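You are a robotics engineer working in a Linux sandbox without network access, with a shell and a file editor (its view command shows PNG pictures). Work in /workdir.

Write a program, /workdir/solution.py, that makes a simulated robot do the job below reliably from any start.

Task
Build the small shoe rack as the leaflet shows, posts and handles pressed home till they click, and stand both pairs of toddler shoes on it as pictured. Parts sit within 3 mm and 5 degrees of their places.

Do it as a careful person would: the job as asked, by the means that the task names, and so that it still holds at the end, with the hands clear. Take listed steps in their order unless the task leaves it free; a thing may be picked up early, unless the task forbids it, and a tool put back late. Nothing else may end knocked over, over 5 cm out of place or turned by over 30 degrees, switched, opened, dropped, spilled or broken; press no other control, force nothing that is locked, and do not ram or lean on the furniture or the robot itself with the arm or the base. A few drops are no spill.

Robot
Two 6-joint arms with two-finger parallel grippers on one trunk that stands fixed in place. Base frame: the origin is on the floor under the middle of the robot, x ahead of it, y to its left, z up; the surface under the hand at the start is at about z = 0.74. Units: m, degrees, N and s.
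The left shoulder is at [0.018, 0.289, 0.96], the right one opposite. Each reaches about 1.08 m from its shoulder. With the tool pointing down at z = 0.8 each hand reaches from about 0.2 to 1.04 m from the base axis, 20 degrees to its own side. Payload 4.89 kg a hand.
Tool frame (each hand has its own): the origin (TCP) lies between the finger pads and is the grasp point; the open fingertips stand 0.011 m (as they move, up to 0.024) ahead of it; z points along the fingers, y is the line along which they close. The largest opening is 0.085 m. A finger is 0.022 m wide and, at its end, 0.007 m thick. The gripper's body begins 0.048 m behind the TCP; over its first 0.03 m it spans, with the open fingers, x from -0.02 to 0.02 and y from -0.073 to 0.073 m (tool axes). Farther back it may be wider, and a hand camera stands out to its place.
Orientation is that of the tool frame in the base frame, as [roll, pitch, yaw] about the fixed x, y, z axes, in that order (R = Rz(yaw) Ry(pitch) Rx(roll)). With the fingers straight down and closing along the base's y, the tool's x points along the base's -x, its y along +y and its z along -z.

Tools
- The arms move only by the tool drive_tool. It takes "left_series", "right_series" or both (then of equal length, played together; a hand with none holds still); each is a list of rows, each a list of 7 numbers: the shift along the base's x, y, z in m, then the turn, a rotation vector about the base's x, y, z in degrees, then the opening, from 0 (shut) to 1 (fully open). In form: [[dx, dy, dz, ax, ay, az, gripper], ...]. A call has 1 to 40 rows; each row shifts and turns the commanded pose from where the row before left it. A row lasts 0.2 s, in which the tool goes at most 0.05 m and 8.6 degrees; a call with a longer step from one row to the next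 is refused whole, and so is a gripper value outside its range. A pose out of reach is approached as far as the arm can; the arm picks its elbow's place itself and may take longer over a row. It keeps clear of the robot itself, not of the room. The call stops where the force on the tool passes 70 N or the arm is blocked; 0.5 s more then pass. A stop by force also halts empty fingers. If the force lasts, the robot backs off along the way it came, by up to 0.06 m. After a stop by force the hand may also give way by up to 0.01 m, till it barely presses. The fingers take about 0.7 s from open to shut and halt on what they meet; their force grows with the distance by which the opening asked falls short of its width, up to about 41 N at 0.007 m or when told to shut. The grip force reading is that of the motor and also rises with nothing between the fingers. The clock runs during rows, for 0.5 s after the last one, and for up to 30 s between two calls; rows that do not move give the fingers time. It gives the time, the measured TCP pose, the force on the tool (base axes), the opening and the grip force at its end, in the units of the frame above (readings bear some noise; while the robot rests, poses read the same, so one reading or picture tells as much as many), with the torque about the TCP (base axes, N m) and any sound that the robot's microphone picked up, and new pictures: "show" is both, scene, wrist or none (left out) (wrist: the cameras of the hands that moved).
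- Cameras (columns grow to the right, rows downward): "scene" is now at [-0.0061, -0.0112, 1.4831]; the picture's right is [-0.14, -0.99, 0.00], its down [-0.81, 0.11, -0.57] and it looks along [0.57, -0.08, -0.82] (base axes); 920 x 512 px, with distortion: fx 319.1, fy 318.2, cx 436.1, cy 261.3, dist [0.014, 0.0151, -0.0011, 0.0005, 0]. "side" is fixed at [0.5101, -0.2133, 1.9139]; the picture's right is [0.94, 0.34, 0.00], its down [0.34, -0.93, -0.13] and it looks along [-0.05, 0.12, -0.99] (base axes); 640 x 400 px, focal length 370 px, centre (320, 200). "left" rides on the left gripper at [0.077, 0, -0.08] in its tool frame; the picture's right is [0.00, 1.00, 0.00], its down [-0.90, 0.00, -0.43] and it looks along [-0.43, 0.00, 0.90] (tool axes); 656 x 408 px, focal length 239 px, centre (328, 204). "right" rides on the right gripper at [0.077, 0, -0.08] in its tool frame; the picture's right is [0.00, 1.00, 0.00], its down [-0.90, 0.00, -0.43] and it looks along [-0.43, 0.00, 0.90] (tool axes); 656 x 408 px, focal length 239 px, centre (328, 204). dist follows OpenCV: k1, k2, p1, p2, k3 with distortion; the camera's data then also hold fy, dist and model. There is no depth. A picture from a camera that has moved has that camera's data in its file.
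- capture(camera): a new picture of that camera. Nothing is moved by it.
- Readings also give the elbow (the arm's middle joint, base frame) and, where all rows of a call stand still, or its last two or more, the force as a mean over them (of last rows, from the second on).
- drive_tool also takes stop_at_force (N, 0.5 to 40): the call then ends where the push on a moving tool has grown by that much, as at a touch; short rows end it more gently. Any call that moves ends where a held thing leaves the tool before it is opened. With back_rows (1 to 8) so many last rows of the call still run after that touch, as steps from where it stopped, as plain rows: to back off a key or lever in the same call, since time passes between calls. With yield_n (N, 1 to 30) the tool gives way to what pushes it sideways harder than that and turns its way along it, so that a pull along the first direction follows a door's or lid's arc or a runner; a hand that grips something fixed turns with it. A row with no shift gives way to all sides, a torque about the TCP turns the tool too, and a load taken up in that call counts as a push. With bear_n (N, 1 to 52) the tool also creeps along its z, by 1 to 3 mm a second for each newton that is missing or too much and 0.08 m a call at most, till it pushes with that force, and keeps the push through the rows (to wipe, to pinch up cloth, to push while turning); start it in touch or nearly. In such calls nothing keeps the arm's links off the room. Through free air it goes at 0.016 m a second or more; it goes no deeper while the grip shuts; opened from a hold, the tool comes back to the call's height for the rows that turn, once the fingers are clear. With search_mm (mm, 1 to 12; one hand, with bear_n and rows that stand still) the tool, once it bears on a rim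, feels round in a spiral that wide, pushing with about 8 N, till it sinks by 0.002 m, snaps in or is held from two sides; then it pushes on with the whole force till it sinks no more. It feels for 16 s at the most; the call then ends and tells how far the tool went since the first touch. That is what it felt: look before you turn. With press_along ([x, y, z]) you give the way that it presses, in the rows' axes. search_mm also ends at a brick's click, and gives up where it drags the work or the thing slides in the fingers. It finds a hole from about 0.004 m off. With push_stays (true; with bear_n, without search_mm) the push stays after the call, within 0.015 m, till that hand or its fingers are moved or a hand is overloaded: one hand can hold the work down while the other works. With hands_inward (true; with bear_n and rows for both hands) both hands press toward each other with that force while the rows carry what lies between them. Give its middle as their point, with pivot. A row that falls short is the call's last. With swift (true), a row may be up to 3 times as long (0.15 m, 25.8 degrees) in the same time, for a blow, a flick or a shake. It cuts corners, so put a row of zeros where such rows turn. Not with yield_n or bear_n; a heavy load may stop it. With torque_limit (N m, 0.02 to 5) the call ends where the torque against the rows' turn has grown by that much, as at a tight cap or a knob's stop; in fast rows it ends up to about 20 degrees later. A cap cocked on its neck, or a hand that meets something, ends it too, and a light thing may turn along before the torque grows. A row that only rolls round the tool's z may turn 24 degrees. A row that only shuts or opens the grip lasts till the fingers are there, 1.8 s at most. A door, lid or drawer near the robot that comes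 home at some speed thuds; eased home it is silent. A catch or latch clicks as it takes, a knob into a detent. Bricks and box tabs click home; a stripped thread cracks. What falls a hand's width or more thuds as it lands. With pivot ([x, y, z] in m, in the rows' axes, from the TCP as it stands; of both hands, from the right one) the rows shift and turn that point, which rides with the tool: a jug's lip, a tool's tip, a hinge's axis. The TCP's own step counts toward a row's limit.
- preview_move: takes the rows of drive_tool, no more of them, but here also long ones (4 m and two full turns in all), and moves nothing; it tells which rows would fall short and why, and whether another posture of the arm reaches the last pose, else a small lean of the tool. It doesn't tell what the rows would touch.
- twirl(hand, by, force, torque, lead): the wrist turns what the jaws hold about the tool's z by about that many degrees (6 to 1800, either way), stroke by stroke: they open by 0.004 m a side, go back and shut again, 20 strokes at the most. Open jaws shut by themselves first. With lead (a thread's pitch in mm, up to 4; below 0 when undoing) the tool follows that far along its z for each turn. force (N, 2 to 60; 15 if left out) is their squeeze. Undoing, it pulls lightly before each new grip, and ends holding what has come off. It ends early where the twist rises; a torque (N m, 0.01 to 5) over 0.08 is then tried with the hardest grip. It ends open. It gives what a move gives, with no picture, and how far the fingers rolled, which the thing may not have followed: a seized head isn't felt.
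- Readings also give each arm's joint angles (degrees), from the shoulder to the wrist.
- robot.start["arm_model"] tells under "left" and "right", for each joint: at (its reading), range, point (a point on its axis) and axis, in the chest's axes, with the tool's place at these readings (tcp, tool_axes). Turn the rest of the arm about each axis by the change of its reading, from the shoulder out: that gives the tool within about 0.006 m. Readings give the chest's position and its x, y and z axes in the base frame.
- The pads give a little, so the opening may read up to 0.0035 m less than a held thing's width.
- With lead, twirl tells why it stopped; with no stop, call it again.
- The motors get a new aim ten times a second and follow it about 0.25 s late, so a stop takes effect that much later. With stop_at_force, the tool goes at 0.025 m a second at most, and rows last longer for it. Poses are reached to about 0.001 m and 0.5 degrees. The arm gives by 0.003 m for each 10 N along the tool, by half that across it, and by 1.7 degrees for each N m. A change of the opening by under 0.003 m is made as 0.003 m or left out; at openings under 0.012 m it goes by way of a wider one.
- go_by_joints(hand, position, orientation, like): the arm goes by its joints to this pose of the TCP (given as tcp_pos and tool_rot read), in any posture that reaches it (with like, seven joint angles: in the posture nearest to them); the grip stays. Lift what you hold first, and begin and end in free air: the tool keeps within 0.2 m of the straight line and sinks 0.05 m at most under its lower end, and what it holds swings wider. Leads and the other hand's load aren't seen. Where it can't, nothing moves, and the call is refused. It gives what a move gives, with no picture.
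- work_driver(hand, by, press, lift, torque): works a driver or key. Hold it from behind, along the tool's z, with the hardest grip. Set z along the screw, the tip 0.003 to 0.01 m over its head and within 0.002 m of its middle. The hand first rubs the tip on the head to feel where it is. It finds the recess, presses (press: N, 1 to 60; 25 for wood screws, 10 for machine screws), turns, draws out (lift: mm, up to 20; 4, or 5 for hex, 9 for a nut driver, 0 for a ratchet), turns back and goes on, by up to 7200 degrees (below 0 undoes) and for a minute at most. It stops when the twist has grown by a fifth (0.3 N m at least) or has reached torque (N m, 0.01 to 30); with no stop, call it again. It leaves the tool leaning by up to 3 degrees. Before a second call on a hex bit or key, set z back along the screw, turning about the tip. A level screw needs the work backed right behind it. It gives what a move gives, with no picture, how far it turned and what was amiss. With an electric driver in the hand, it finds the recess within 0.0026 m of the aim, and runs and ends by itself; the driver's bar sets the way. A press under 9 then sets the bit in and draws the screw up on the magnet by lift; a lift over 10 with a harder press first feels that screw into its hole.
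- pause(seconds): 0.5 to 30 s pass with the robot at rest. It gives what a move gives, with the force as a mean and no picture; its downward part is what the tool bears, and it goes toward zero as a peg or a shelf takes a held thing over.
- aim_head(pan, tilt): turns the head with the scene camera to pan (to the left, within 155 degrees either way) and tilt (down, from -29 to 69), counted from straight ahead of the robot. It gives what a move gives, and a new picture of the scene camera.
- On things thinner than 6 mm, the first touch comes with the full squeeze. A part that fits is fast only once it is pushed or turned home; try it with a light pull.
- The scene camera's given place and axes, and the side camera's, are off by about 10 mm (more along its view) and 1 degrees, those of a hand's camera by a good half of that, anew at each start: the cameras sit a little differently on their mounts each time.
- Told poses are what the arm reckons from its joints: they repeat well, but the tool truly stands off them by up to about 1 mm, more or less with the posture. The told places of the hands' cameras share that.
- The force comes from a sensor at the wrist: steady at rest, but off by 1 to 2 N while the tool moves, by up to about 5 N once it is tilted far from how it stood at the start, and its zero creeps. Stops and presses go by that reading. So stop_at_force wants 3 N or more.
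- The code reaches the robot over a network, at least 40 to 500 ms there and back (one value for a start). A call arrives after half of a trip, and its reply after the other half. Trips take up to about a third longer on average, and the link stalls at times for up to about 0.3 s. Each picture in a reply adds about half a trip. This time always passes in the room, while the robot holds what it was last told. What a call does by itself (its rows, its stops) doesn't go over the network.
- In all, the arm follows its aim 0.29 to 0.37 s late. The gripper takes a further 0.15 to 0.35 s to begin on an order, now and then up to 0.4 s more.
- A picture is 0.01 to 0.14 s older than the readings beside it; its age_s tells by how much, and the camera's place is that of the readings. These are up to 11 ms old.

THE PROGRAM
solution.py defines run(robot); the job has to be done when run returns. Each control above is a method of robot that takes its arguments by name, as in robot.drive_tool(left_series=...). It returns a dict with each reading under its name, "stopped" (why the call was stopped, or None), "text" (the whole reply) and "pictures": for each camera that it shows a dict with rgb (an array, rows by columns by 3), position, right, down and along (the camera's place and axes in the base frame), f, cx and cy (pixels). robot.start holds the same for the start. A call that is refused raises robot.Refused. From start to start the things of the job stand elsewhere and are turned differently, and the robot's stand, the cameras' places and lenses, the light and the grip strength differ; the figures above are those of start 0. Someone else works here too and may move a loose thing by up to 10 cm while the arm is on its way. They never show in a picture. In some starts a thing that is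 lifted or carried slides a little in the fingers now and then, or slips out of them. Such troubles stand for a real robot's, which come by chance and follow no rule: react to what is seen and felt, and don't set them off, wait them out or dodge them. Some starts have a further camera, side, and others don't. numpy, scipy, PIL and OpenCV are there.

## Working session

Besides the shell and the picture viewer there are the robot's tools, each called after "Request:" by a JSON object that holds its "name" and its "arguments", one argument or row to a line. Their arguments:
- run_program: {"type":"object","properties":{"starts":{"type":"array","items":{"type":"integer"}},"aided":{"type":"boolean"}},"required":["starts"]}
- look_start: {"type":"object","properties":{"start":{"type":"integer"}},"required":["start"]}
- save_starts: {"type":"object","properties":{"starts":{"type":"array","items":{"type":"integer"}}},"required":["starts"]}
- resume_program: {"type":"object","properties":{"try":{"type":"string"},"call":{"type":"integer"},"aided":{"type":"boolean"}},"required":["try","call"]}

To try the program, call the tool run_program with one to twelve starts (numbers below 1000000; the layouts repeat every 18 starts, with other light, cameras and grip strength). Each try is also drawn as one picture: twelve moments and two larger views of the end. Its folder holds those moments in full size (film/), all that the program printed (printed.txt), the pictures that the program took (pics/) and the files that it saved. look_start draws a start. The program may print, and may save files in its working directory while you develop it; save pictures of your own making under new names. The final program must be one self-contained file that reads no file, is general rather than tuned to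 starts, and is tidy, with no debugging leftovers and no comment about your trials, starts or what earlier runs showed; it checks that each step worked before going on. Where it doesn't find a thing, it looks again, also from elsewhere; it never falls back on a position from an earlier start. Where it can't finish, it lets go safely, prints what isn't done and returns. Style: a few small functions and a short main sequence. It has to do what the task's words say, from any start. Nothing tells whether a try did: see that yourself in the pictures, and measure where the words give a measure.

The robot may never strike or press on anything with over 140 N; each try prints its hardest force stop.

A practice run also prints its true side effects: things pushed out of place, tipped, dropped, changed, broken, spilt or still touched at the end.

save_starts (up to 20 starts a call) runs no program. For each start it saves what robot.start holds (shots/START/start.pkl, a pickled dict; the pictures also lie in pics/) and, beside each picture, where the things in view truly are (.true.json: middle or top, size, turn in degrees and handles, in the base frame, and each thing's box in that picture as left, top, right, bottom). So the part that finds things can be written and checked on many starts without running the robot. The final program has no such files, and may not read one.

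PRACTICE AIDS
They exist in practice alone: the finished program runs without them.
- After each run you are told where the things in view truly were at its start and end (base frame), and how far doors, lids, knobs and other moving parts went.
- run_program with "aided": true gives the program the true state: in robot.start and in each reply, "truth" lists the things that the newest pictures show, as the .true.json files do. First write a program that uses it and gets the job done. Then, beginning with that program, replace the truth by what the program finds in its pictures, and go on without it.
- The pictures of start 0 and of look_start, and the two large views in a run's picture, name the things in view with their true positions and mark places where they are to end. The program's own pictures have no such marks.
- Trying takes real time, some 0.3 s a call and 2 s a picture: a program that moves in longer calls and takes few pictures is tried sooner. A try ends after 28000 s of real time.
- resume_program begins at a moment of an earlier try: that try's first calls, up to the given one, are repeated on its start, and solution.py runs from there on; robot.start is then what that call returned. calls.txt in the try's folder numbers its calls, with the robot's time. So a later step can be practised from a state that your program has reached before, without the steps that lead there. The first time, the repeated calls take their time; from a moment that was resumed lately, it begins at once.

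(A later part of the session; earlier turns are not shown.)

```bash
cd /workdir; wc -l src/*; cat src/a_shapes.py
```

```text
  262 src/a_shapes.py
  282 src/b_vision.py
  105 src/c_arm.py
  472 src/d_bench.py
  246 src/e_steps.py
 1367 total
"""Builds the small shoe rack as its leaflet shows and stands both pairs of shoes on it.

Poses are 4 x 4 matrices in the base frame (m, degrees); shapes are given in mm. A part's own
frame has x along its length, y along the line on which the fingers close, and z up.
"""
from contextlib import suppress
from dataclasses import dataclass, replace
from functools import cache
from itertools import cycle, permutations, product

import cv2
import numpy as np
from numpy.linalg import inv, norm
from scipy.spatial import ConvexHull, KDTree
from scipy.spatial.transform import Rotation


# ---------------------------------------------------------------- frames

def frame(x=0, y=0, z=0, rx=0, ry=0, rz=0):
    T = np.eye(4)
    if rx or ry or rz:
        T[:3, :3] = Rotation.from_euler('xyz', [rx, ry, rz], degrees=True).as_matrix()
    T[:3, 3] = x, y, z
    return T


def mm(x=0, y=0, z=0, **turns):
    return frame(x / 1000, y / 1000, z / 1000, **turns)


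def twist(shift, turn):
    T = frame(*shift)
    T[:3, :3] = Rotation.from_rotvec(turn, degrees=True).as_matrix()
    return T


def turn_of(T):
    return Rotation.from_matrix(T[:3, :3]).as_rotvec(degrees=True)


def apply(T, points):
    return np.asarray(points) @ T[:3, :3].T + T[:3, 3]


def angle(a, b):
    return np.degrees(np.arctan2(norm(np.cross(a, b)), np.dot(a, b)))


def heading(T):
    return np.degrees(np.arctan2(T[1, 0], T[0, 0]))


def wrap(degrees):
    return (degrees + 180) % 360 - 180


def up(T, height):
    return frame(z=height) @ T


def back(T, distance):
    return T @ frame(z=-distance)


UP = np.array([0, 0, 1.0])
DOWN = frame(ry=180)


# ---------------------------------------------------------------- shapes

def dotted(a, b, spacing):
    return np.linspace(a, b, int(norm(a - b) / spacing) + 2)


class Piece:
    """A convex piece of one colour. A piece without a colour only hides what is behind it."""

    def __init__(self, colour, corners):
        self.colour, self.corners = colour, np.array(corners) / 1000
        hull = ConvexHull(self.corners)
        self.planes = np.unique(hull.equations.round(6), axis=0)
        skin = np.vstack([dotted(a, point, 0.003) for a, b, c in self.corners[hull.simplices]
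                          for point in dotted(b, c, max(0.008, norm(b - c) / 8))])
        self.skin = skin[np.unique((skin / 0.004).round(), axis=0, return_index=True)[1]]

    def moved(self, T):
        return Piece(self.colour, 1000 * apply(T, self.corners))

    def gap(self, points):
        """How far the nearest of the points stays outside; below 0 if one is inside."""
        return (points @ self.planes[:, :3].T + self.planes[:, 3]).max(1).min(initial=1)


class Shape:
    """Convex pieces. Coloured points within the telling ones are the marks by which it is found.
    `lit` says how far round its underside the outline can be seen, from 0 to 1."""

    def __init__(self, pieces, telling=None, soft=False, lit=0.15):
        self.pieces, self.soft, self.lit = pieces, soft, lit
        self.skin = np.vstack([piece.skin for piece in pieces])
        self.bounds = np.array(list(product(*zip(self.skin.min(0) - 0.001, self.skin.max(0) + 0.001))))
        self.middle = self.bounds.mean(0)
        marks = [(p.colour, point) for p in telling or pieces if p.colour
                 for point in p.skin + np.clip((p.corners.mean(0) - p.skin) / 2, -0.003, 0.003)]
        self.marks = marks[::len(marks) // 70 + 1]


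class Thing:
    """A shape at a pose; the pose is None while the thing is lost."""

    def __init__(self, shape, pose=None, kind=None):
        self.shape, self.pose, self.kind = shape, pose, kind
        self.socket = None   # its pose on the rack, while it is stuck there the wrong way up

    def skin(self):
        return apply(self.pose, self.shape.skin)

    def middle(self):
        return apply(self.pose, self.shape.middle)


def box(colour, xs, ys, zs):
    return Piece(colour, list(product(xs, ys, zs)))


def tube(colour, a, b, radius, chamfer=0):
    _, u, v = np.linalg.svd([np.subtract(b, a)])[2]
    turns = np.linspace(0, 2 * np.pi, 24, endpoint=False)[:, None]
    rim = 1.005 * (np.cos(turns) * u + np.sin(turns) * v)
    inward = np.subtract(b, a) * chamfer / norm(np.subtract(b, a))
    return Piece(colour, np.vstack([a + rim * (radius - chamfer), a + inward + rim * radius,
                                    b + rim * (radius - chamfer), b - inward + rim * radius]))


def tier_pieces():
    sockets = [tube('blue', (x, y, 0), (x, y, 34), 13.5) for x in (-60, 60) for y in (-165, 165)]
    beams = [box('blue', (-46.4, 46.4), (y - 12.8, y + 12.8), (9.3, 26.8)) for y in (-165, 165)]
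    rods = [tube('white', (x, -156, 18.5), (x, 156, 18.5), 5.5) for x in range(-60, 61, 30)]
    return sockets + beams + rods


def rail_pieces():
    """Two sockets and a rib under a beam; on it six teeth, two pegs and, toward +y, the wall."""
    sockets = [tube('blue', (x, 0, 0), (x, 0, 20), 13) for x in (-60, 60)]
    pegs = [tube('blue', (x, 0, 38), (x, 0, 45.5), 3) for x in (-45, 45)]
    teeth = [box('blue', np.clip((x - 8.3, x + 8.3), -73.5, 73.5), (-13, 7), (25, 37.5))
             for x in range(-75, 76, 30)]
    return sockets + pegs + teeth + [box('blue', (-46, 46), (-1.5, 1.5), (8, 21)),
                                     box('blue', (-73.5, 73.5), (-13, 13), (20.4, 25.3)),
                                     box('blue', (-73.5, 73.5), (6.7, 13), (25, 38.3))]


def handle_pieces():
    half = [(-61.7, 0, 8), (-61.7, 0, 27), (-59.7, 0, 34.5), (-54.2, 0, 40), (-46.7, 0, 42)]
    bow = half + [(-x, y, z) for x, y, z in half[::-1]]
    return [box('blue', (-73.5, 73.5), (-12.3, 12.3), (0, 8))] + [
        tube('white', a, b, 6) for a, b in zip(bow, bow[1:])]


# Cuts through a left shoe from heel to toe: x; the sole's bottom, top, left and right;
# the upper's left and right at half height; its top's x, z, left and right.
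SHOE_CUTS = [(-67.1, 4.8, 16.8, 4.4, -4.2, 5.5, -6.2, -61.3, 52.2, 4.6, -3.9),
             (-61.6, 3.7, 16.1, 13.8, -13.0, 13.7, -12.7, -58.7, 48.8, 12.5, -11.5),
             (-50.4, 2.0, 14.9, 19.0, -18.4, 18.1, -16.9, -47.4, 40.7, 17.3, -16.2),
             (-23.8, 3.3, 16.5, 20.8, -17.4, 19.0, -18.2, -24.1, 39.6, 17.4, -16.8),
             (-5.4, 3.9, 15.2, 23.2, -17.3, 20.4, -15.7, -1.4, 50.1, 12.8, -10.8),
             (12.6, 2.8, 13.1, 27.1, -22.5, 22.7, -18.7, 14.7, 45.5, 10.4, -9.0),
             (29.2, 2.6, 14.5, 28.9, -27.6, 22.8, -21.6, 30.3, 36.0, 9.5, -10.7),
             (43.7, 3.8, 14.5, 25.6, -27.2, 19.9, -21.8, 48.6, 32.1, 9.3, -8.0),
             (56.6, 5.8, 17.1, 18.0, -22.0, 12.8, -15.8, 60.8, 29.7, 3.0, -4.7),
             (66.7, 7.2, 19.0, 5.9, -8.1, 2.0, -8.9, 57.7, 24.6, 1.0, -6.0)]
SHOE_TONGUE = [(-22, 15, 66), (-24, 19, 38), (8, 18, 28), (30, 9, 32), (28, 8, 35), (0, 10, 53)]
SHOE_STRIPE = [(30, 7, 20), (30, 7, 37), (62, 7, 31), (67, 7, 21)]


def shoe_shape(colour, side):
    sole, upper, collar = [], [], []
    for x, z0, z1, left, right, mid_left, mid_right, top_x, z, top_left, top_right in SHOE_CUTS:
        x1 = x * 0.985
        sole.append([(x, y * side, h) for y in (left, right) for h in (z0, z1)])
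        collar.append([(top_x, y * side, h) for y in (top_left, top_right) for h in (z, z + 5)])
        upper.append([(x1, y * side, z1) for y in (left - 1, right + 1)] + collar[-1][::2] + [
            (0.7 * x1 + 0.3 * top_x, y * side, 0.45 * z1 + 0.55 * z) for y in (mid_left, mid_right)])
    pieces = [Piece(tint, a + b) for tint, cuts in (('white', sole), (colour, upper), (None, collar[:4]))
              for a, b in zip(cuts, cuts[1:])]
    pieces += [Piece(None, [(x, y * s, z) for x, y, z in trim for s in (-1, 1)])
               for trim in ([SHOE_TONGUE, SHOE_STRIPE] if colour == 'pink' else [SHOE_TONGUE])]
    return Shape(pieces, [box(colour, (12, 56), (-20, 20), (16, 26)), box(colour, (-62, 0), (-18, 18), (20, 24)),
                          box('white', (-18, 2), (-10, 10), (52, 58))], soft=True, lit=0.6)


@cache
def hand_shape(opening):
    """The gripper in its tool frame, open by so many mm: two pads, their links, body and camera."""
    gap, tip = opening / 2, 24 - 13 * (opening / 85) ** 2.5
    pad = [(x, gap + y, tip + z) for x in (-11, 11) for y, z in ((0, 0), (7, 0), (0, -38), (13, -38))]
    link = [(x, gap + y, tip + z) for x in (-13, 13) for y, z in ((4, -38), (15, -38), (32, -47))]
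    link += [(x, y, -90) for x in (-20, 20) for y in (2, 68)]
    return Shape([Piece(None, np.multiply(corners, (1, s, 1))) for corners in (pad, link) for s in (-1, 1)] + [
        box(None, (-20, 20), (-30, 30), (-75, -55)), box(None, (-43, 43), (-43, 43), (-250, -78)),
        box(None, (60, 105), (-25, 25), (-140, -85))])


# ---------------------------------------------------------------- the parts and their places

@dataclass(eq=False)
class Kind:
    name: str
    shape: Shape
    rests: list            # the ways in which it stands or lies
    twins: list            # the turns that leave it as it was
    grips: list            # tool poses in its frame, each with its width there
    spare: float           # how much wider than that the fingers open
    leans: tuple = ()      # tilts from which it falls upright
    clicks: bool = False   # it is pressed home
    shoe: str = ''         # the colour of its pair


def grips(width, x, y, z, shifts=(0,), pitches=(0,), rolls=(0,), short=0):
    return [(mm(x + shift, y, z, rx=roll) @ frame(ry=pitch) @ mm(z=short, rz=turn) @ DOWN, width / 1000)
            for shift, pitch, roll, turn in product(shifts, pitches, rolls, (0, 180))]


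def turns(rx=(0,), ry=(0,), rz=(0,)):
    return [frame(rz=c) @ frame(rx=a, ry=b) for a, b, c in product(rx, ry, rz)]


def shoe_kind(colour, side):
    return Kind(f'{"left" if side > 0 else "right"} {colour} shoe', shoe_shape(colour, side),
                turns(rx=(0, 102, -102)), turns(),
                grips(38, -18, 2 * side, 41, pitches=(0, 12, -12, 25, -25))
                + grips(38, 25, 0, 20, rolls=(90, -90), short=12), 0.022, (25, 30, 36), shoe=colour)


TIER = Shape(tier_pieces())
RING = Shape([tube(None, (0, 0, 0), (0, 0, 12), 14.5)])
STANDS = Shape([box(None, (x - 8, x + 8), (-21, 21), (0, 9)) for x in (-105, 105)])
LEAFLET = Shape([box('white', (115, 200), (-350, 350), (-10, 200))])
HELD_POST = Shape([tube('white', (-64, 0, 0), (62.5, 0, 0), 8, 1.3)], lit=1)   # its bright end looks longer
POST = Kind('post', Shape([tube('white', (-62.5, 0, 0), (62.5, 0, 0), 8, 1.3)]),
            turns(ry=(-90, 0)), turns(rx=range(0, 360, 30)),
            grips(16, 55.5, 0, 0, pitches=(90,))[:1] + grips(16, 45, 0, 0, pitches=(45, 30, 60))
            + grips(16, -42, 0, 0, pitches=(-30, -40), short=19)
            + grips(16, 0, 0, 0, (0, 25, -25, 50, -50), short=16), 0.02, clicks=True)
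RAIL = Kind('end rail', Shape(rail_pieces()), turns(rx=(0, 90, -90)), turns(),
            grips(26, 0, 0, 36, (0, 30, -30), (0, 20, -20))
            + grips(30, 0, 0, 23, (15, -15), rolls=(90, -90), short=16), 0.018, (16, 20, 24))
ROD = Kind('rod', Shape([tube('white', (-171, 0, 0), (171, 0, 0), 5.5, 0.8)]),
           turns(), turns(rx=(0, 9, -9, 18, -18, 30, -30), rz=(0, 180)),
           grips(11, 0, 0, 14, (0, 35, -35, 70, -70, 105, -105, 135, -135)), 0.017)
HANDLE = Kind('handle', Shape(handle_pieces()), turns(rx=(0, 102.2)), turns(rz=(0, 180)),
              grips(12, 0, 0, 47, (0, 25, -25), (0, 20, -20))
              + grips(12, 0, 0, 42, (0, 25, -25), rolls=(95, 82)), 0.015, (20, 25, 30, 36), clicks=True)
SHOES = [shoe_kind(colour, side) for colour in ('pink', 'teal') for side in (1, -1)]

# The leaflet's steps: each part's pose in the frame of the rack, whose long side runs along y.
PLACES = ([(POST, mm(x, y, 74.5, ry=-90)) for y in (165, -165) for x in (60, -60)]
          + [(RAIL, mm(0, -165, 117, rz=180)), (RAIL, mm(0, 165, 117))]
          + [(ROD, mm(x, 0, 148, rz=90)) for x in (60, 30, 0, -30, -60)]
          + [(HANDLE, mm(0, y, 155.3)) for y in (-165, 165)]
          + [(shoe, mm(1.2, y, 153.5)) for shoe, y in zip(SHOES, (107.7, 41.5, -41.5, -107.7))])
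```

```bash
cd /workdir; cat src/b_vision.py src/c_arm.py
```

```text
# ---------------------------------------------------------------- pictures

class Camera:
    """What is learnt about a hand's camera: how it sits on its mount, and its colour balance."""

    def __init__(self):
        self.pose, self.grey = np.eye(4), None


class View:
    """One picture of a hand's camera."""

    def __init__(self, picture, camera, hand):
        self.camera, self.hand = camera, hand
        self.told = frame(*picture['position'])
        self.told[:3, :3] = Rotation.from_matrix(
            np.c_[picture['right'], picture['down'], picture['along']]).as_matrix()
        self.lens = np.array([[picture['f'], 0, picture['cx'] - 0.5],
                              [0, picture['f'], picture['cy'] - 0.5], [0, 0, 1]])
        self.rgb = picture['rgb'].astype(np.float32)
        self.size = self.rgb.shape[1::-1]
        if camera.grey is None:
            camera.grey = mat_colour(self.rgb)
        r, g, b = (self.rgb / camera.grey).transpose(2, 0, 1)
        self.tint = dict(blue=b - r, white=np.minimum(r, b), pink=(r + b) / 2 - g, teal=g - r)
        total, least = (r + g + b) / 3 + 0.1, np.minimum(np.minimum(r, g), b)
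        ground = cv2.medianBlur(np.clip(100 * least, 90, 160).astype(np.uint8), 71) / np.float32(100)
        self.likeness = {colour: np.clip(value, -1, 1) for colour, value in dict(
            blue=np.minimum(b - r - 0.35 * total, 2 * (b - 1.15 * g)) / total * 6,
            white=np.minimum(least / ground - 1.22, 3 * (least / total - 0.72)) * 5,
            pink=np.minimum(r - g - 0.15 * total, 2 * (b - g)) / total * 10,
            teal=np.minimum(g - r - 0.3 * total, 2 * (1.2 * g - b)) / total * 6,
            wood=np.minimum(r - b - 0.3 * total, 3 * (g - b)) / total * 8).items()}
        for colour in ('pink', 'teal'):
            self.likeness[colour] = cv2.morphologyEx(
                cv2.medianBlur(self.likeness[colour], 3), cv2.MORPH_CLOSE, np.ones((19, 19)))

    @property
    def pose(self):
        return self.told @ self.camera.pose

    def project(self, points):
        """The pixels and the depths of points."""
        q = apply(inv(self.pose), points)
        return (q @ self.lens.T)[:, :2] / np.maximum(q[:, 2:], 1e-3), q[:, 2]

    def cast(self, things, pixels):
        """The depth and the colour of what the models put at these pixels."""
        rays = np.c_[pixels, np.ones(len(pixels))] @ inv(self.lens).T @ self.pose[:3, :3].T
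        depth, colour = np.full(len(rays), np.inf), np.full(len(rays), '', object)

        def within(corners):
            spots = self.project(apply(thing.pose, corners))[0]
            return np.flatnonzero(((pixels >= spots.min(0)) & (pixels <= spots.max(0))).all(1))

        for thing in [self.hand, *things]:
            eye, ways = apply(inv(thing.pose), self.pose[:3, 3]), rays @ thing.pose[:3, :3]
            for piece in thing.shape.pieces if len(within(thing.shape.bounds)) else []:
                i = within(piece.corners)
                slope = ways[i] @ piece.planes[:, :3].T + 1e-12
                reach = -(piece.planes[:, :3] @ eye + piece.planes[:, 3]) / slope
                entry = np.where(slope < 0, reach, 0).max(1)
                hit = (entry > 0) & (entry < np.minimum(np.where(slope > 0, reach, np.inf).min(1), depth[i]))
                depth[i[hit]], colour[i[hit]] = entry[hit], piece.colour
        return depth, colour

    def clues(self, things):
        """For each colour, the pixels' votes for a further thing of that colour, and their weights.
        Where a known thing is, only a colour that it doesn't have can count."""
        covered = {colour: np.zeros(self.size[::-1], np.uint8) for colour in [None, *self.likeness]}
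        for thing in [self.hand, *things]:
            for piece in thing.shape.pieces:
                spots, depth = self.project(apply(thing.pose, piece.corners))
                if depth.min() > 0.001:
                    cv2.fillConvexPoly(covered[piece.colour], cv2.convexHull(spots.round().astype(np.int32)), 1)
        free, clues = cv2.dilate(sum(covered.values()), np.ones((3, 3))) == 0, {}
        for colour, likeness in self.likeness.items():
            weight = free | (likeness > 0) & (cv2.dilate(covered[colour] + covered[None], np.ones((7, 7))) == 0)
            clues[colour] = np.dstack([likeness * weight, weight])
        return clues

    def flatten(self, image, grid, size):
        """An image of this view, laid onto the plane whose cells `grid` takes to the base frame."""
        to_pixels = self.lens @ (inv(self.pose) @ grid)[:3, [0, 1, 3]]
        return cv2.warpPerspective(image, to_pixels, size, flags=cv2.INTER_LINEAR | cv2.WARP_INVERSE_MAP)

    def outline(self, thing, others, step=4):
        """Visible points on the border of each colour of a thing, with their outward normals."""
        points, normals, colours = [np.zeros((0, 3))], [np.zeros((0, 2))], []
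        for piece in thing.shape.pieces:
            corners = apply(thing.pose, piece.corners)
            spots, depth = self.project(corners)
            if piece.colour and depth.min() > 0.01:
                a = cv2.convexHull(spots.astype(np.float32), returnPoints=False)[:, 0]
                b = np.roll(a, -1)
                sides = spots[b] - spots[a]
                way = np.r_[0, np.cumsum(norm(sides, axis=1))]
                e, f = np.divmod(np.interp(np.arange(step / 2, way[-1], step), way, range(len(way))), 1)
                e = e.astype(int)
                f = (f * depth[a[e]] / (f * depth[a[e]] + (1 - f) * depth[b[e]]))[:, None]
                points.append(corners[a[e]] * (1 - f) + corners[b[e]] * f)
                normals.append(sides[e, ::-1] * (1, -1) / np.diff(way)[e, None])
                colours += [piece.colour] * len(e)
        points, normals, colours = np.vstack(points), np.vstack(normals), np.array(colours, object)
        pixels, depth = self.project(points)
        probes = np.vstack([pixels + offset * normals for offset in (-1, 0.3, 3)])
        there, hue = (a.reshape(3, -1) for a in self.cast([thing, *others], probes))
        seen = (hue[0] == colours) & (hue[1:] != colours).all(0) & np.not_equal(hue[2], None)
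        seen &= (there[1] > depth) & (there[2] > depth - 0.003)
        seen &= ((pixels > 4) & (pixels < np.subtract(self.size, 5))).all(1)
        return points[seen], normals[seen], colours[seen]

    def edges(self, thing, others, reach):
        """Outline points, how far (px) the picture's edge lies outside each (nan where there
        is none within reach), and how that changes per metre that the point moves.
        What fades into shadow is left out: the undersides, and all between the fingers."""
        points, normals, colours = self.outline(thing, others)
        pixels, depth = self.project(points)
        offsets = np.arange(-reach - 2, reach + 2.1, 0.5)
        profile = np.zeros((len(points), len(offsets)))
        for colour, aside in product(set(colours), (-1, 0, 1)):
            i = colours == colour
            line = (pixels + aside * normals[:, ::-1] * (-1, 1))[i, None] + offsets[:, None] * normals[i, None]
            profile[i] += cv2.remap(self.tint[colour], line.astype(np.float32), None, cv2.INTER_LINEAR,
                                    borderMode=cv2.BORDER_REPLICATE) / 3
        fall, offsets = profile[:, :-4] - profile[:, 4:], offsets[3:-3]
        a, b, c = fall[:, :-2], fall[:, 1:-1], fall[:, 2:]
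        peaks = np.where((b >= a) & (b >= c) & (b > 0.09), b * np.exp(-0.5 * (offsets / reach) ** 2), 0)
        best = np.arange(len(points)), peaks.argmax(1)
        miss = offsets[best[1]] + (0.25 * (a - c) / np.minimum(a - 2 * b + c, -1e-6))[best]
        miss[peaks[best] == 0] = np.nan
        slant = ((pixels - self.lens[:2, 2]) * normals).sum(1)
        pulls = np.c_[normals * self.lens[0, 0], -slant] / depth[:, None] @ self.pose[:3, :3].T
        lit = pulls[:, 2] > -thing.shape.lit * norm(pulls, axis=1)
        lit &= (abs(apply(inv(self.hand.pose), points)) > (0.015, 0.025, 0.024)).any(1)
        return points[lit], miss[lit], pulls[lit]


def mat_colour(rgb):
    """The commonest dull colour in a picture of the whole work."""
    pixels = cv2.blur(rgb, (5, 5))[:rgb.shape[0] // 2].reshape(-1, 3)
    pixels = pixels[np.ptp(pixels, axis=1) < 0.35 * pixels.max(1)]
    colour = np.median(pixels, axis=0)
    for _ in range(10):
        colour = pixels[norm(pixels - colour, axis=1) < 0.25 * norm(colour)].mean(0)
    return colour


def leverage(about, points, pulls):
    """Pixels gained per mm and per degree of a small move in the frame `about`."""
    points, pulls = apply(inv(about), points), pulls @ about[:3, :3]
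    return np.c_[pulls / 1000, np.radians(np.cross(points, pulls))]


def adjust(rows, misses, play, drift, reach):
    """A robust least squares step, with each unknown held near its first value within its play."""
    found = ~np.isnan(misses)
    rows, misses, step = rows[found], misses[found], np.zeros(len(play))
    hold = 1 / np.square(play)
    for scale in (reach / 2, reach / 4, reach / 5, reach / 5):
        weighted = rows.T / (1 + ((misses - rows @ step) / scale) ** 2) / 4
        step = np.linalg.solve(weighted @ rows + np.diag(hold), weighted @ misses - hold * drift)
    return step


def refine(views, thing, others, play, reaches=(6, 4, 2.5), about=None):
    """Moves a thing's model onto the edges in the pictures. `play` says how far (mm, degrees)
    it is likely to be off along and about the axes of the frame `about`."""
    about = frame(*thing.middle()) if about is None else about
    drift = np.zeros(6)
    for reach in reaches:
        points, misses, pulls = map(np.concatenate, zip(*(view.edges(thing, others, reach) for view in views)))
        step = adjust(leverage(about, points, pulls), misses, play, drift, reach)
        moved = about @ twist(step[:3] / 1000, step[3:])
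        thing.pose, about, drift = moved @ inv(about) @ thing.pose, moved, drift + step


def support(views, thing, others, tolerance=None):
    """The share of a thing's outline that lies on an edge; each picture may be a little off as a whole."""
    left = []
    for view in views:
        _, misses, pulls = view.edges(thing, others, 3)
        rows = pulls @ view.pose[:3, :2] / 1000
        left += list(misses - rows @ adjust(rows, misses, (1, 1), 0, 4))
    return np.sum(np.abs(left) < (tolerance or (1.9 if thing.shape.soft else 1.5))) / (len(left) + 5)


def clash(thing, others):
    """How deep a thing reaches into the others."""
    return -min([0] + [piece.gap(skin) for other in others for skin in [apply(inv(other.pose), thing.skin())]
                       for piece in other.shape.pieces])


def settle(views, thing, others, flat=False):
    """Fits a thing as it rests or, where that is clearly better, tilted; gives its support.
    One that should stand `flat` is taken to do so unless that fits badly."""
    give = (2, 4, 4) if thing.shape.soft and not flat else (0.05, 0.05, 0.05)
    refine(views, thing, others, (10, 10, *give, 10), (10, 8, 6, 4, 3, 2.5) if thing.shape.soft else (6, 4, 2.5))
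    score, tilted = support(views, thing, others), Thing(thing.shape, thing.pose)
    if thing.kind and 0.3 < score < (0.65 if flat else 0.9):
        refine(views, tilted, others, (10, 10, 6, 8, 8, 10), (8, 6, 4, 3, 2.5))
        better = support(views, tilted, others)
        if better > score + 0.08 and clash(tilted, others) < clash(thing, others) + 0.001:
            thing.pose, score = tilted.pose, better
    return score


def calibrate(views, tier):
    """Finds how the cameras sit on the hands, and the tier, from many views of the tier."""
    cameras = list({id(view.camera): view.camera for view in views}.values())
    play = np.r_[20, 20, 10, 0.01, 0.01, 3, np.tile([6, 6, 6, 0.7, 0.7, 0.7], len(cameras))]
    drift, ends = np.zeros(len(play)), Shape([piece for piece in TIER.pieces if piece.colour == 'blue'])
    for reach in (14, 12, 9, 6, 4, 3, 2.5):
        tier.shape, rows, misses = ends if reach > 5 else TIER, [], []
        for view in views:
            points, miss, pulls = view.edges(tier, [], reach)
            own = -leverage(view.pose, points, pulls)
            rows.append(np.hstack([leverage(tier.pose, points, pulls)]
                                  + [own * (camera is view.camera) for camera in cameras]))
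            misses.append(miss)
        step = adjust(np.vstack(rows), np.concatenate(misses), play, drift, reach)
        drift += step
        for item, part in zip([tier, *cameras], step.reshape(-1, 6)):
            item.pose = item.pose @ twist(part[:3] / 1000, part[3:])


CELL, RIM = 0.004, 50


def guesses(clues, shape, rests, corner, size):
    """The few poses at which the shape's marks get the most votes from the views' clues.
    It is tried in each rest and heading on a level grid of `size` cells that begins at `corner`."""
    colours, marks = zip(*shape.marks)

    @cache
    def layer(colour, level):
        grid = frame(*corner + CELL * np.array([-RIM, -RIM, level])) @ np.diag([CELL, CELL, 1, 1])
        votes = sum(view.flatten(clue[colour], grid, np.add(size, 2 * RIM)) for view, clue in clues.items())
        return (votes[..., 0] - 0.15) / (votes[..., 1] + 0.5)

    def peaks(pose):
        pose[:2, 3] -= apply(pose, shape.middle)[:2]
        cells = (apply(pose, marks) / CELL).round().astype(int) + (RIM, RIM, 0)
        scores = sum(layer(colour, k)[j:j + size[1], i:i + size[0]] for colour, (i, j, k) in zip(colours, cells))
        for _ in range(4):
            _, score, _, cell = cv2.minMaxLoc(scores)
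            cv2.circle(scores, cell, 8, -len(marks), -1)
            yield score / len(marks), frame(*corner + CELL * np.r_[cell, 0]) @ pose

    found = []
    for rest in rests:
        steps = int(np.ptp(apply(rest, marks)[:, :2], axis=0).max() / 0.024) * 10 + 1
        tried = [peak for yaw in np.linspace(0, 360, steps, endpoint=False) for peak in peaks(frame(rz=yaw) @ rest)]
        for _ in range(5):
            found += sorted(tried, key=lambda guess: -guess[0])[:1]
            tried = [guess for guess in tried if misfit(guess[1], found[-1][1], shape) > 0.025]
    found.sort(key=lambda guess: -guess[0])
    return [pose for score, pose in found[:12 + len(rests) // 2] if score > max(found[0][0] - 0.35, -0.2)]


def misfit(a, b, shape):
    """How far a corner of the shape's bounds moves, at the most, between two poses."""
    return norm(apply(a, shape.bounds) - apply(b, shape.bounds), axis=1).max()


def lying(shape, turn, level):
    """The pose of a shape that is turned so and rests on this level."""
    return up(turn, level - apply(turn, shape.skin)[:, 2].min())


def filling(clues, thing):
    """The mean vote, from -1 to 1, for those of a thing's marks that it doesn't hide itself."""
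    colours, marks = zip(*thing.shape.marks)
    votes = np.array([-0.15, 0.5]) * len(marks)
    for view, clue in clues.items():
        pixels = view.project(apply(thing.pose, marks))[0].round().astype(int)
        for (u, v), colour, shown in zip(pixels, colours, view.cast([thing], pixels)[1]):
            if colour == shown and 0 <= u < view.size[0] and 0 <= v < view.size[1]:
                votes += clue[colour][v, u]
    return votes[0] / votes[1]


# ---------------------------------------------------------------- arms

class Mishap(Exception):
    """A step went wrong; it is worth another try."""


class Arm:
    def __init__(self, robot, name):
        self.robot, self.name, self.side = robot, name, 1 if name == 'left' else -1
        self.shoulder = np.add(robot.start['arm_model'][name]['point'][0], robot.start['chest position'])
        self.camera, self.opening, self.heard = Camera(), 0.085, ''
        self.read(robot.start)

    def read(self, reply):
        self.pose = frame(*reply[self.name + '_tcp_pos'], *reply[self.name + '_tool_rot'])
        self.width = max(reply[self.name + '_width'], 0)
        self.heard += ''.join(line for line in reply['text'].splitlines() if line.startswith('heard'))

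    def wrist(self, T):
        """The arm's heading and its three wrist joints, which stand out sideways from the hand."""
        joint = apply(T, (0, 0, -0.242))
        x, y, _ = joint - self.shoulder
        bearing = np.arctan2(y, x) + self.side * np.arcsin(min(0.134 / np.hypot(x, y), 1))
        across = np.array([-np.sin(bearing), np.cos(bearing), 0])
        link = np.cross(across, T[:3, 2])
        bend = joint + 0.1 * link / (norm(link) + 1e-9)
        return np.degrees(bearing), np.array([joint, bend, bend + 0.134 * self.side * across])

    def stretch(self, T):
        return norm(self.wrist(T)[1][2] - self.shoulder)

    def off_trunk(self, joints):
        """How far the wrist stays from the deck that the arms stand on, and from the head's mast."""
        ahead, _, above = (joints - self.shoulder).T
        return min(np.hypot(np.maximum(ahead - 0.1, 0), np.maximum(above + 0.163, 0)).min() - 0.085, ahead.min())

    def coordinates(self, T):
        """Position, lean and yaw of a tool pose; the yaw is counted so that the wrist can follow."""
        axis = np.cross(-UP, T[:3, 2])
        lean = axis / (norm(axis) + 1e-12) * angle(-UP, T[:3, 2])
        yaw, bearing = turn_of(twist(0 * UP, -lean) @ T @ DOWN)[2], self.wrist(T)[0]
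        return np.r_[T[:3, 3], lean, bearing + wrap(yaw - bearing)]

    def strain(self, T):
        """How awkward a tool pose is for the arm; infinite if it can't be taken."""
        lean = angle(-UP, T[:3, 2])
        if lean > 76 or not 0.2 < (stretch := self.stretch(T)) < 0.775:
            return np.inf
        yaw, (bearing, joints) = self.coordinates(T)[6], self.wrist(T)
        folded = angle(joints[2] - joints[1], T[:3, 2]) < 46   # so that the fingers would meet the wrist
        if folded or abs(yaw - bearing) + lean > 168:
            return np.inf
        return lean / 20 + abs(yaw) / 180 + 20 * max(stretch - 0.73, 0)

    def within_reach(self, T):
        while self.stretch(T) > 0.785:
            way = (self.shoulder - T[:3, 3]) * (1, 1, 0)
            T = frame(*0.005 * way / norm(way)) @ T
        return T

    def between(self, start, goal, pace):
        """The poses of the rows from one pose to another, both included."""
        a, b = self.coordinates(start), self.coordinates(goal)
        count = max(norm((b - a)[:3]) / 0.048, (norm((b - a)[3:6]) + abs(b - a)[6]) / 8.4) / pace
        return [twist(c[:3], c[3:6]) @ frame(rz=c[6]) @ DOWN for c in np.linspace(a, b, int(count) + 2)]

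    def drive(self, rows, **options):
        rows = np.c_[rows, np.full(len(rows), self.opening / 0.085)].tolist()
        for i in range(0, len(rows), 40):
            reply = self.robot.drive_tool(**{self.name + '_series': rows[i:i + 40]}, **options)
            self.read(reply)
            if reply['stopped'] and ('left the tool' in reply['stopped'] or not options):
                raise Mishap(reply['stopped'])
            if reply['stopped']:
                return

    def move(self, *goals, pace=1, **options):
        """Goes through the poses and comes to rest at each."""
        rows = []
        for start, goal in zip([self.pose, *goals], goals):
            poses = self.between(start, goal, pace)
            rows += [[*(b - a)[:3, 3], *turn_of(b @ inv(a))] for a, b in zip(poses, poses[1:])] + [STILL]
        self.drive(rows + [STILL], **options)

    def feel(self, *goals, force=4):
        """Goes slowly toward the poses, the first of which is near, and stops at a touch."""
        if norm((goals[0] - self.pose)[:3, 3]) > 0.03 or norm(turn_of(goals[0] @ inv(self.pose))) > 20:
            raise Mishap(f'the {self.name} arm fell short')
        self.move(*goals, pace=0.1, stop_at_force=force)

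    def grip(self, opening):
        self.opening = opening
        self.drive([STILL])

    def holds(self):
        return self.opening == 0 and self.width > 0.005

    def look(self):
        picture = self.robot.capture(camera=self.name)['pictures'][self.name]
        return View(picture, self.camera, Thing(hand_shape(round(1000 * self.width)), self.pose))


STILL = [0] * 6
```

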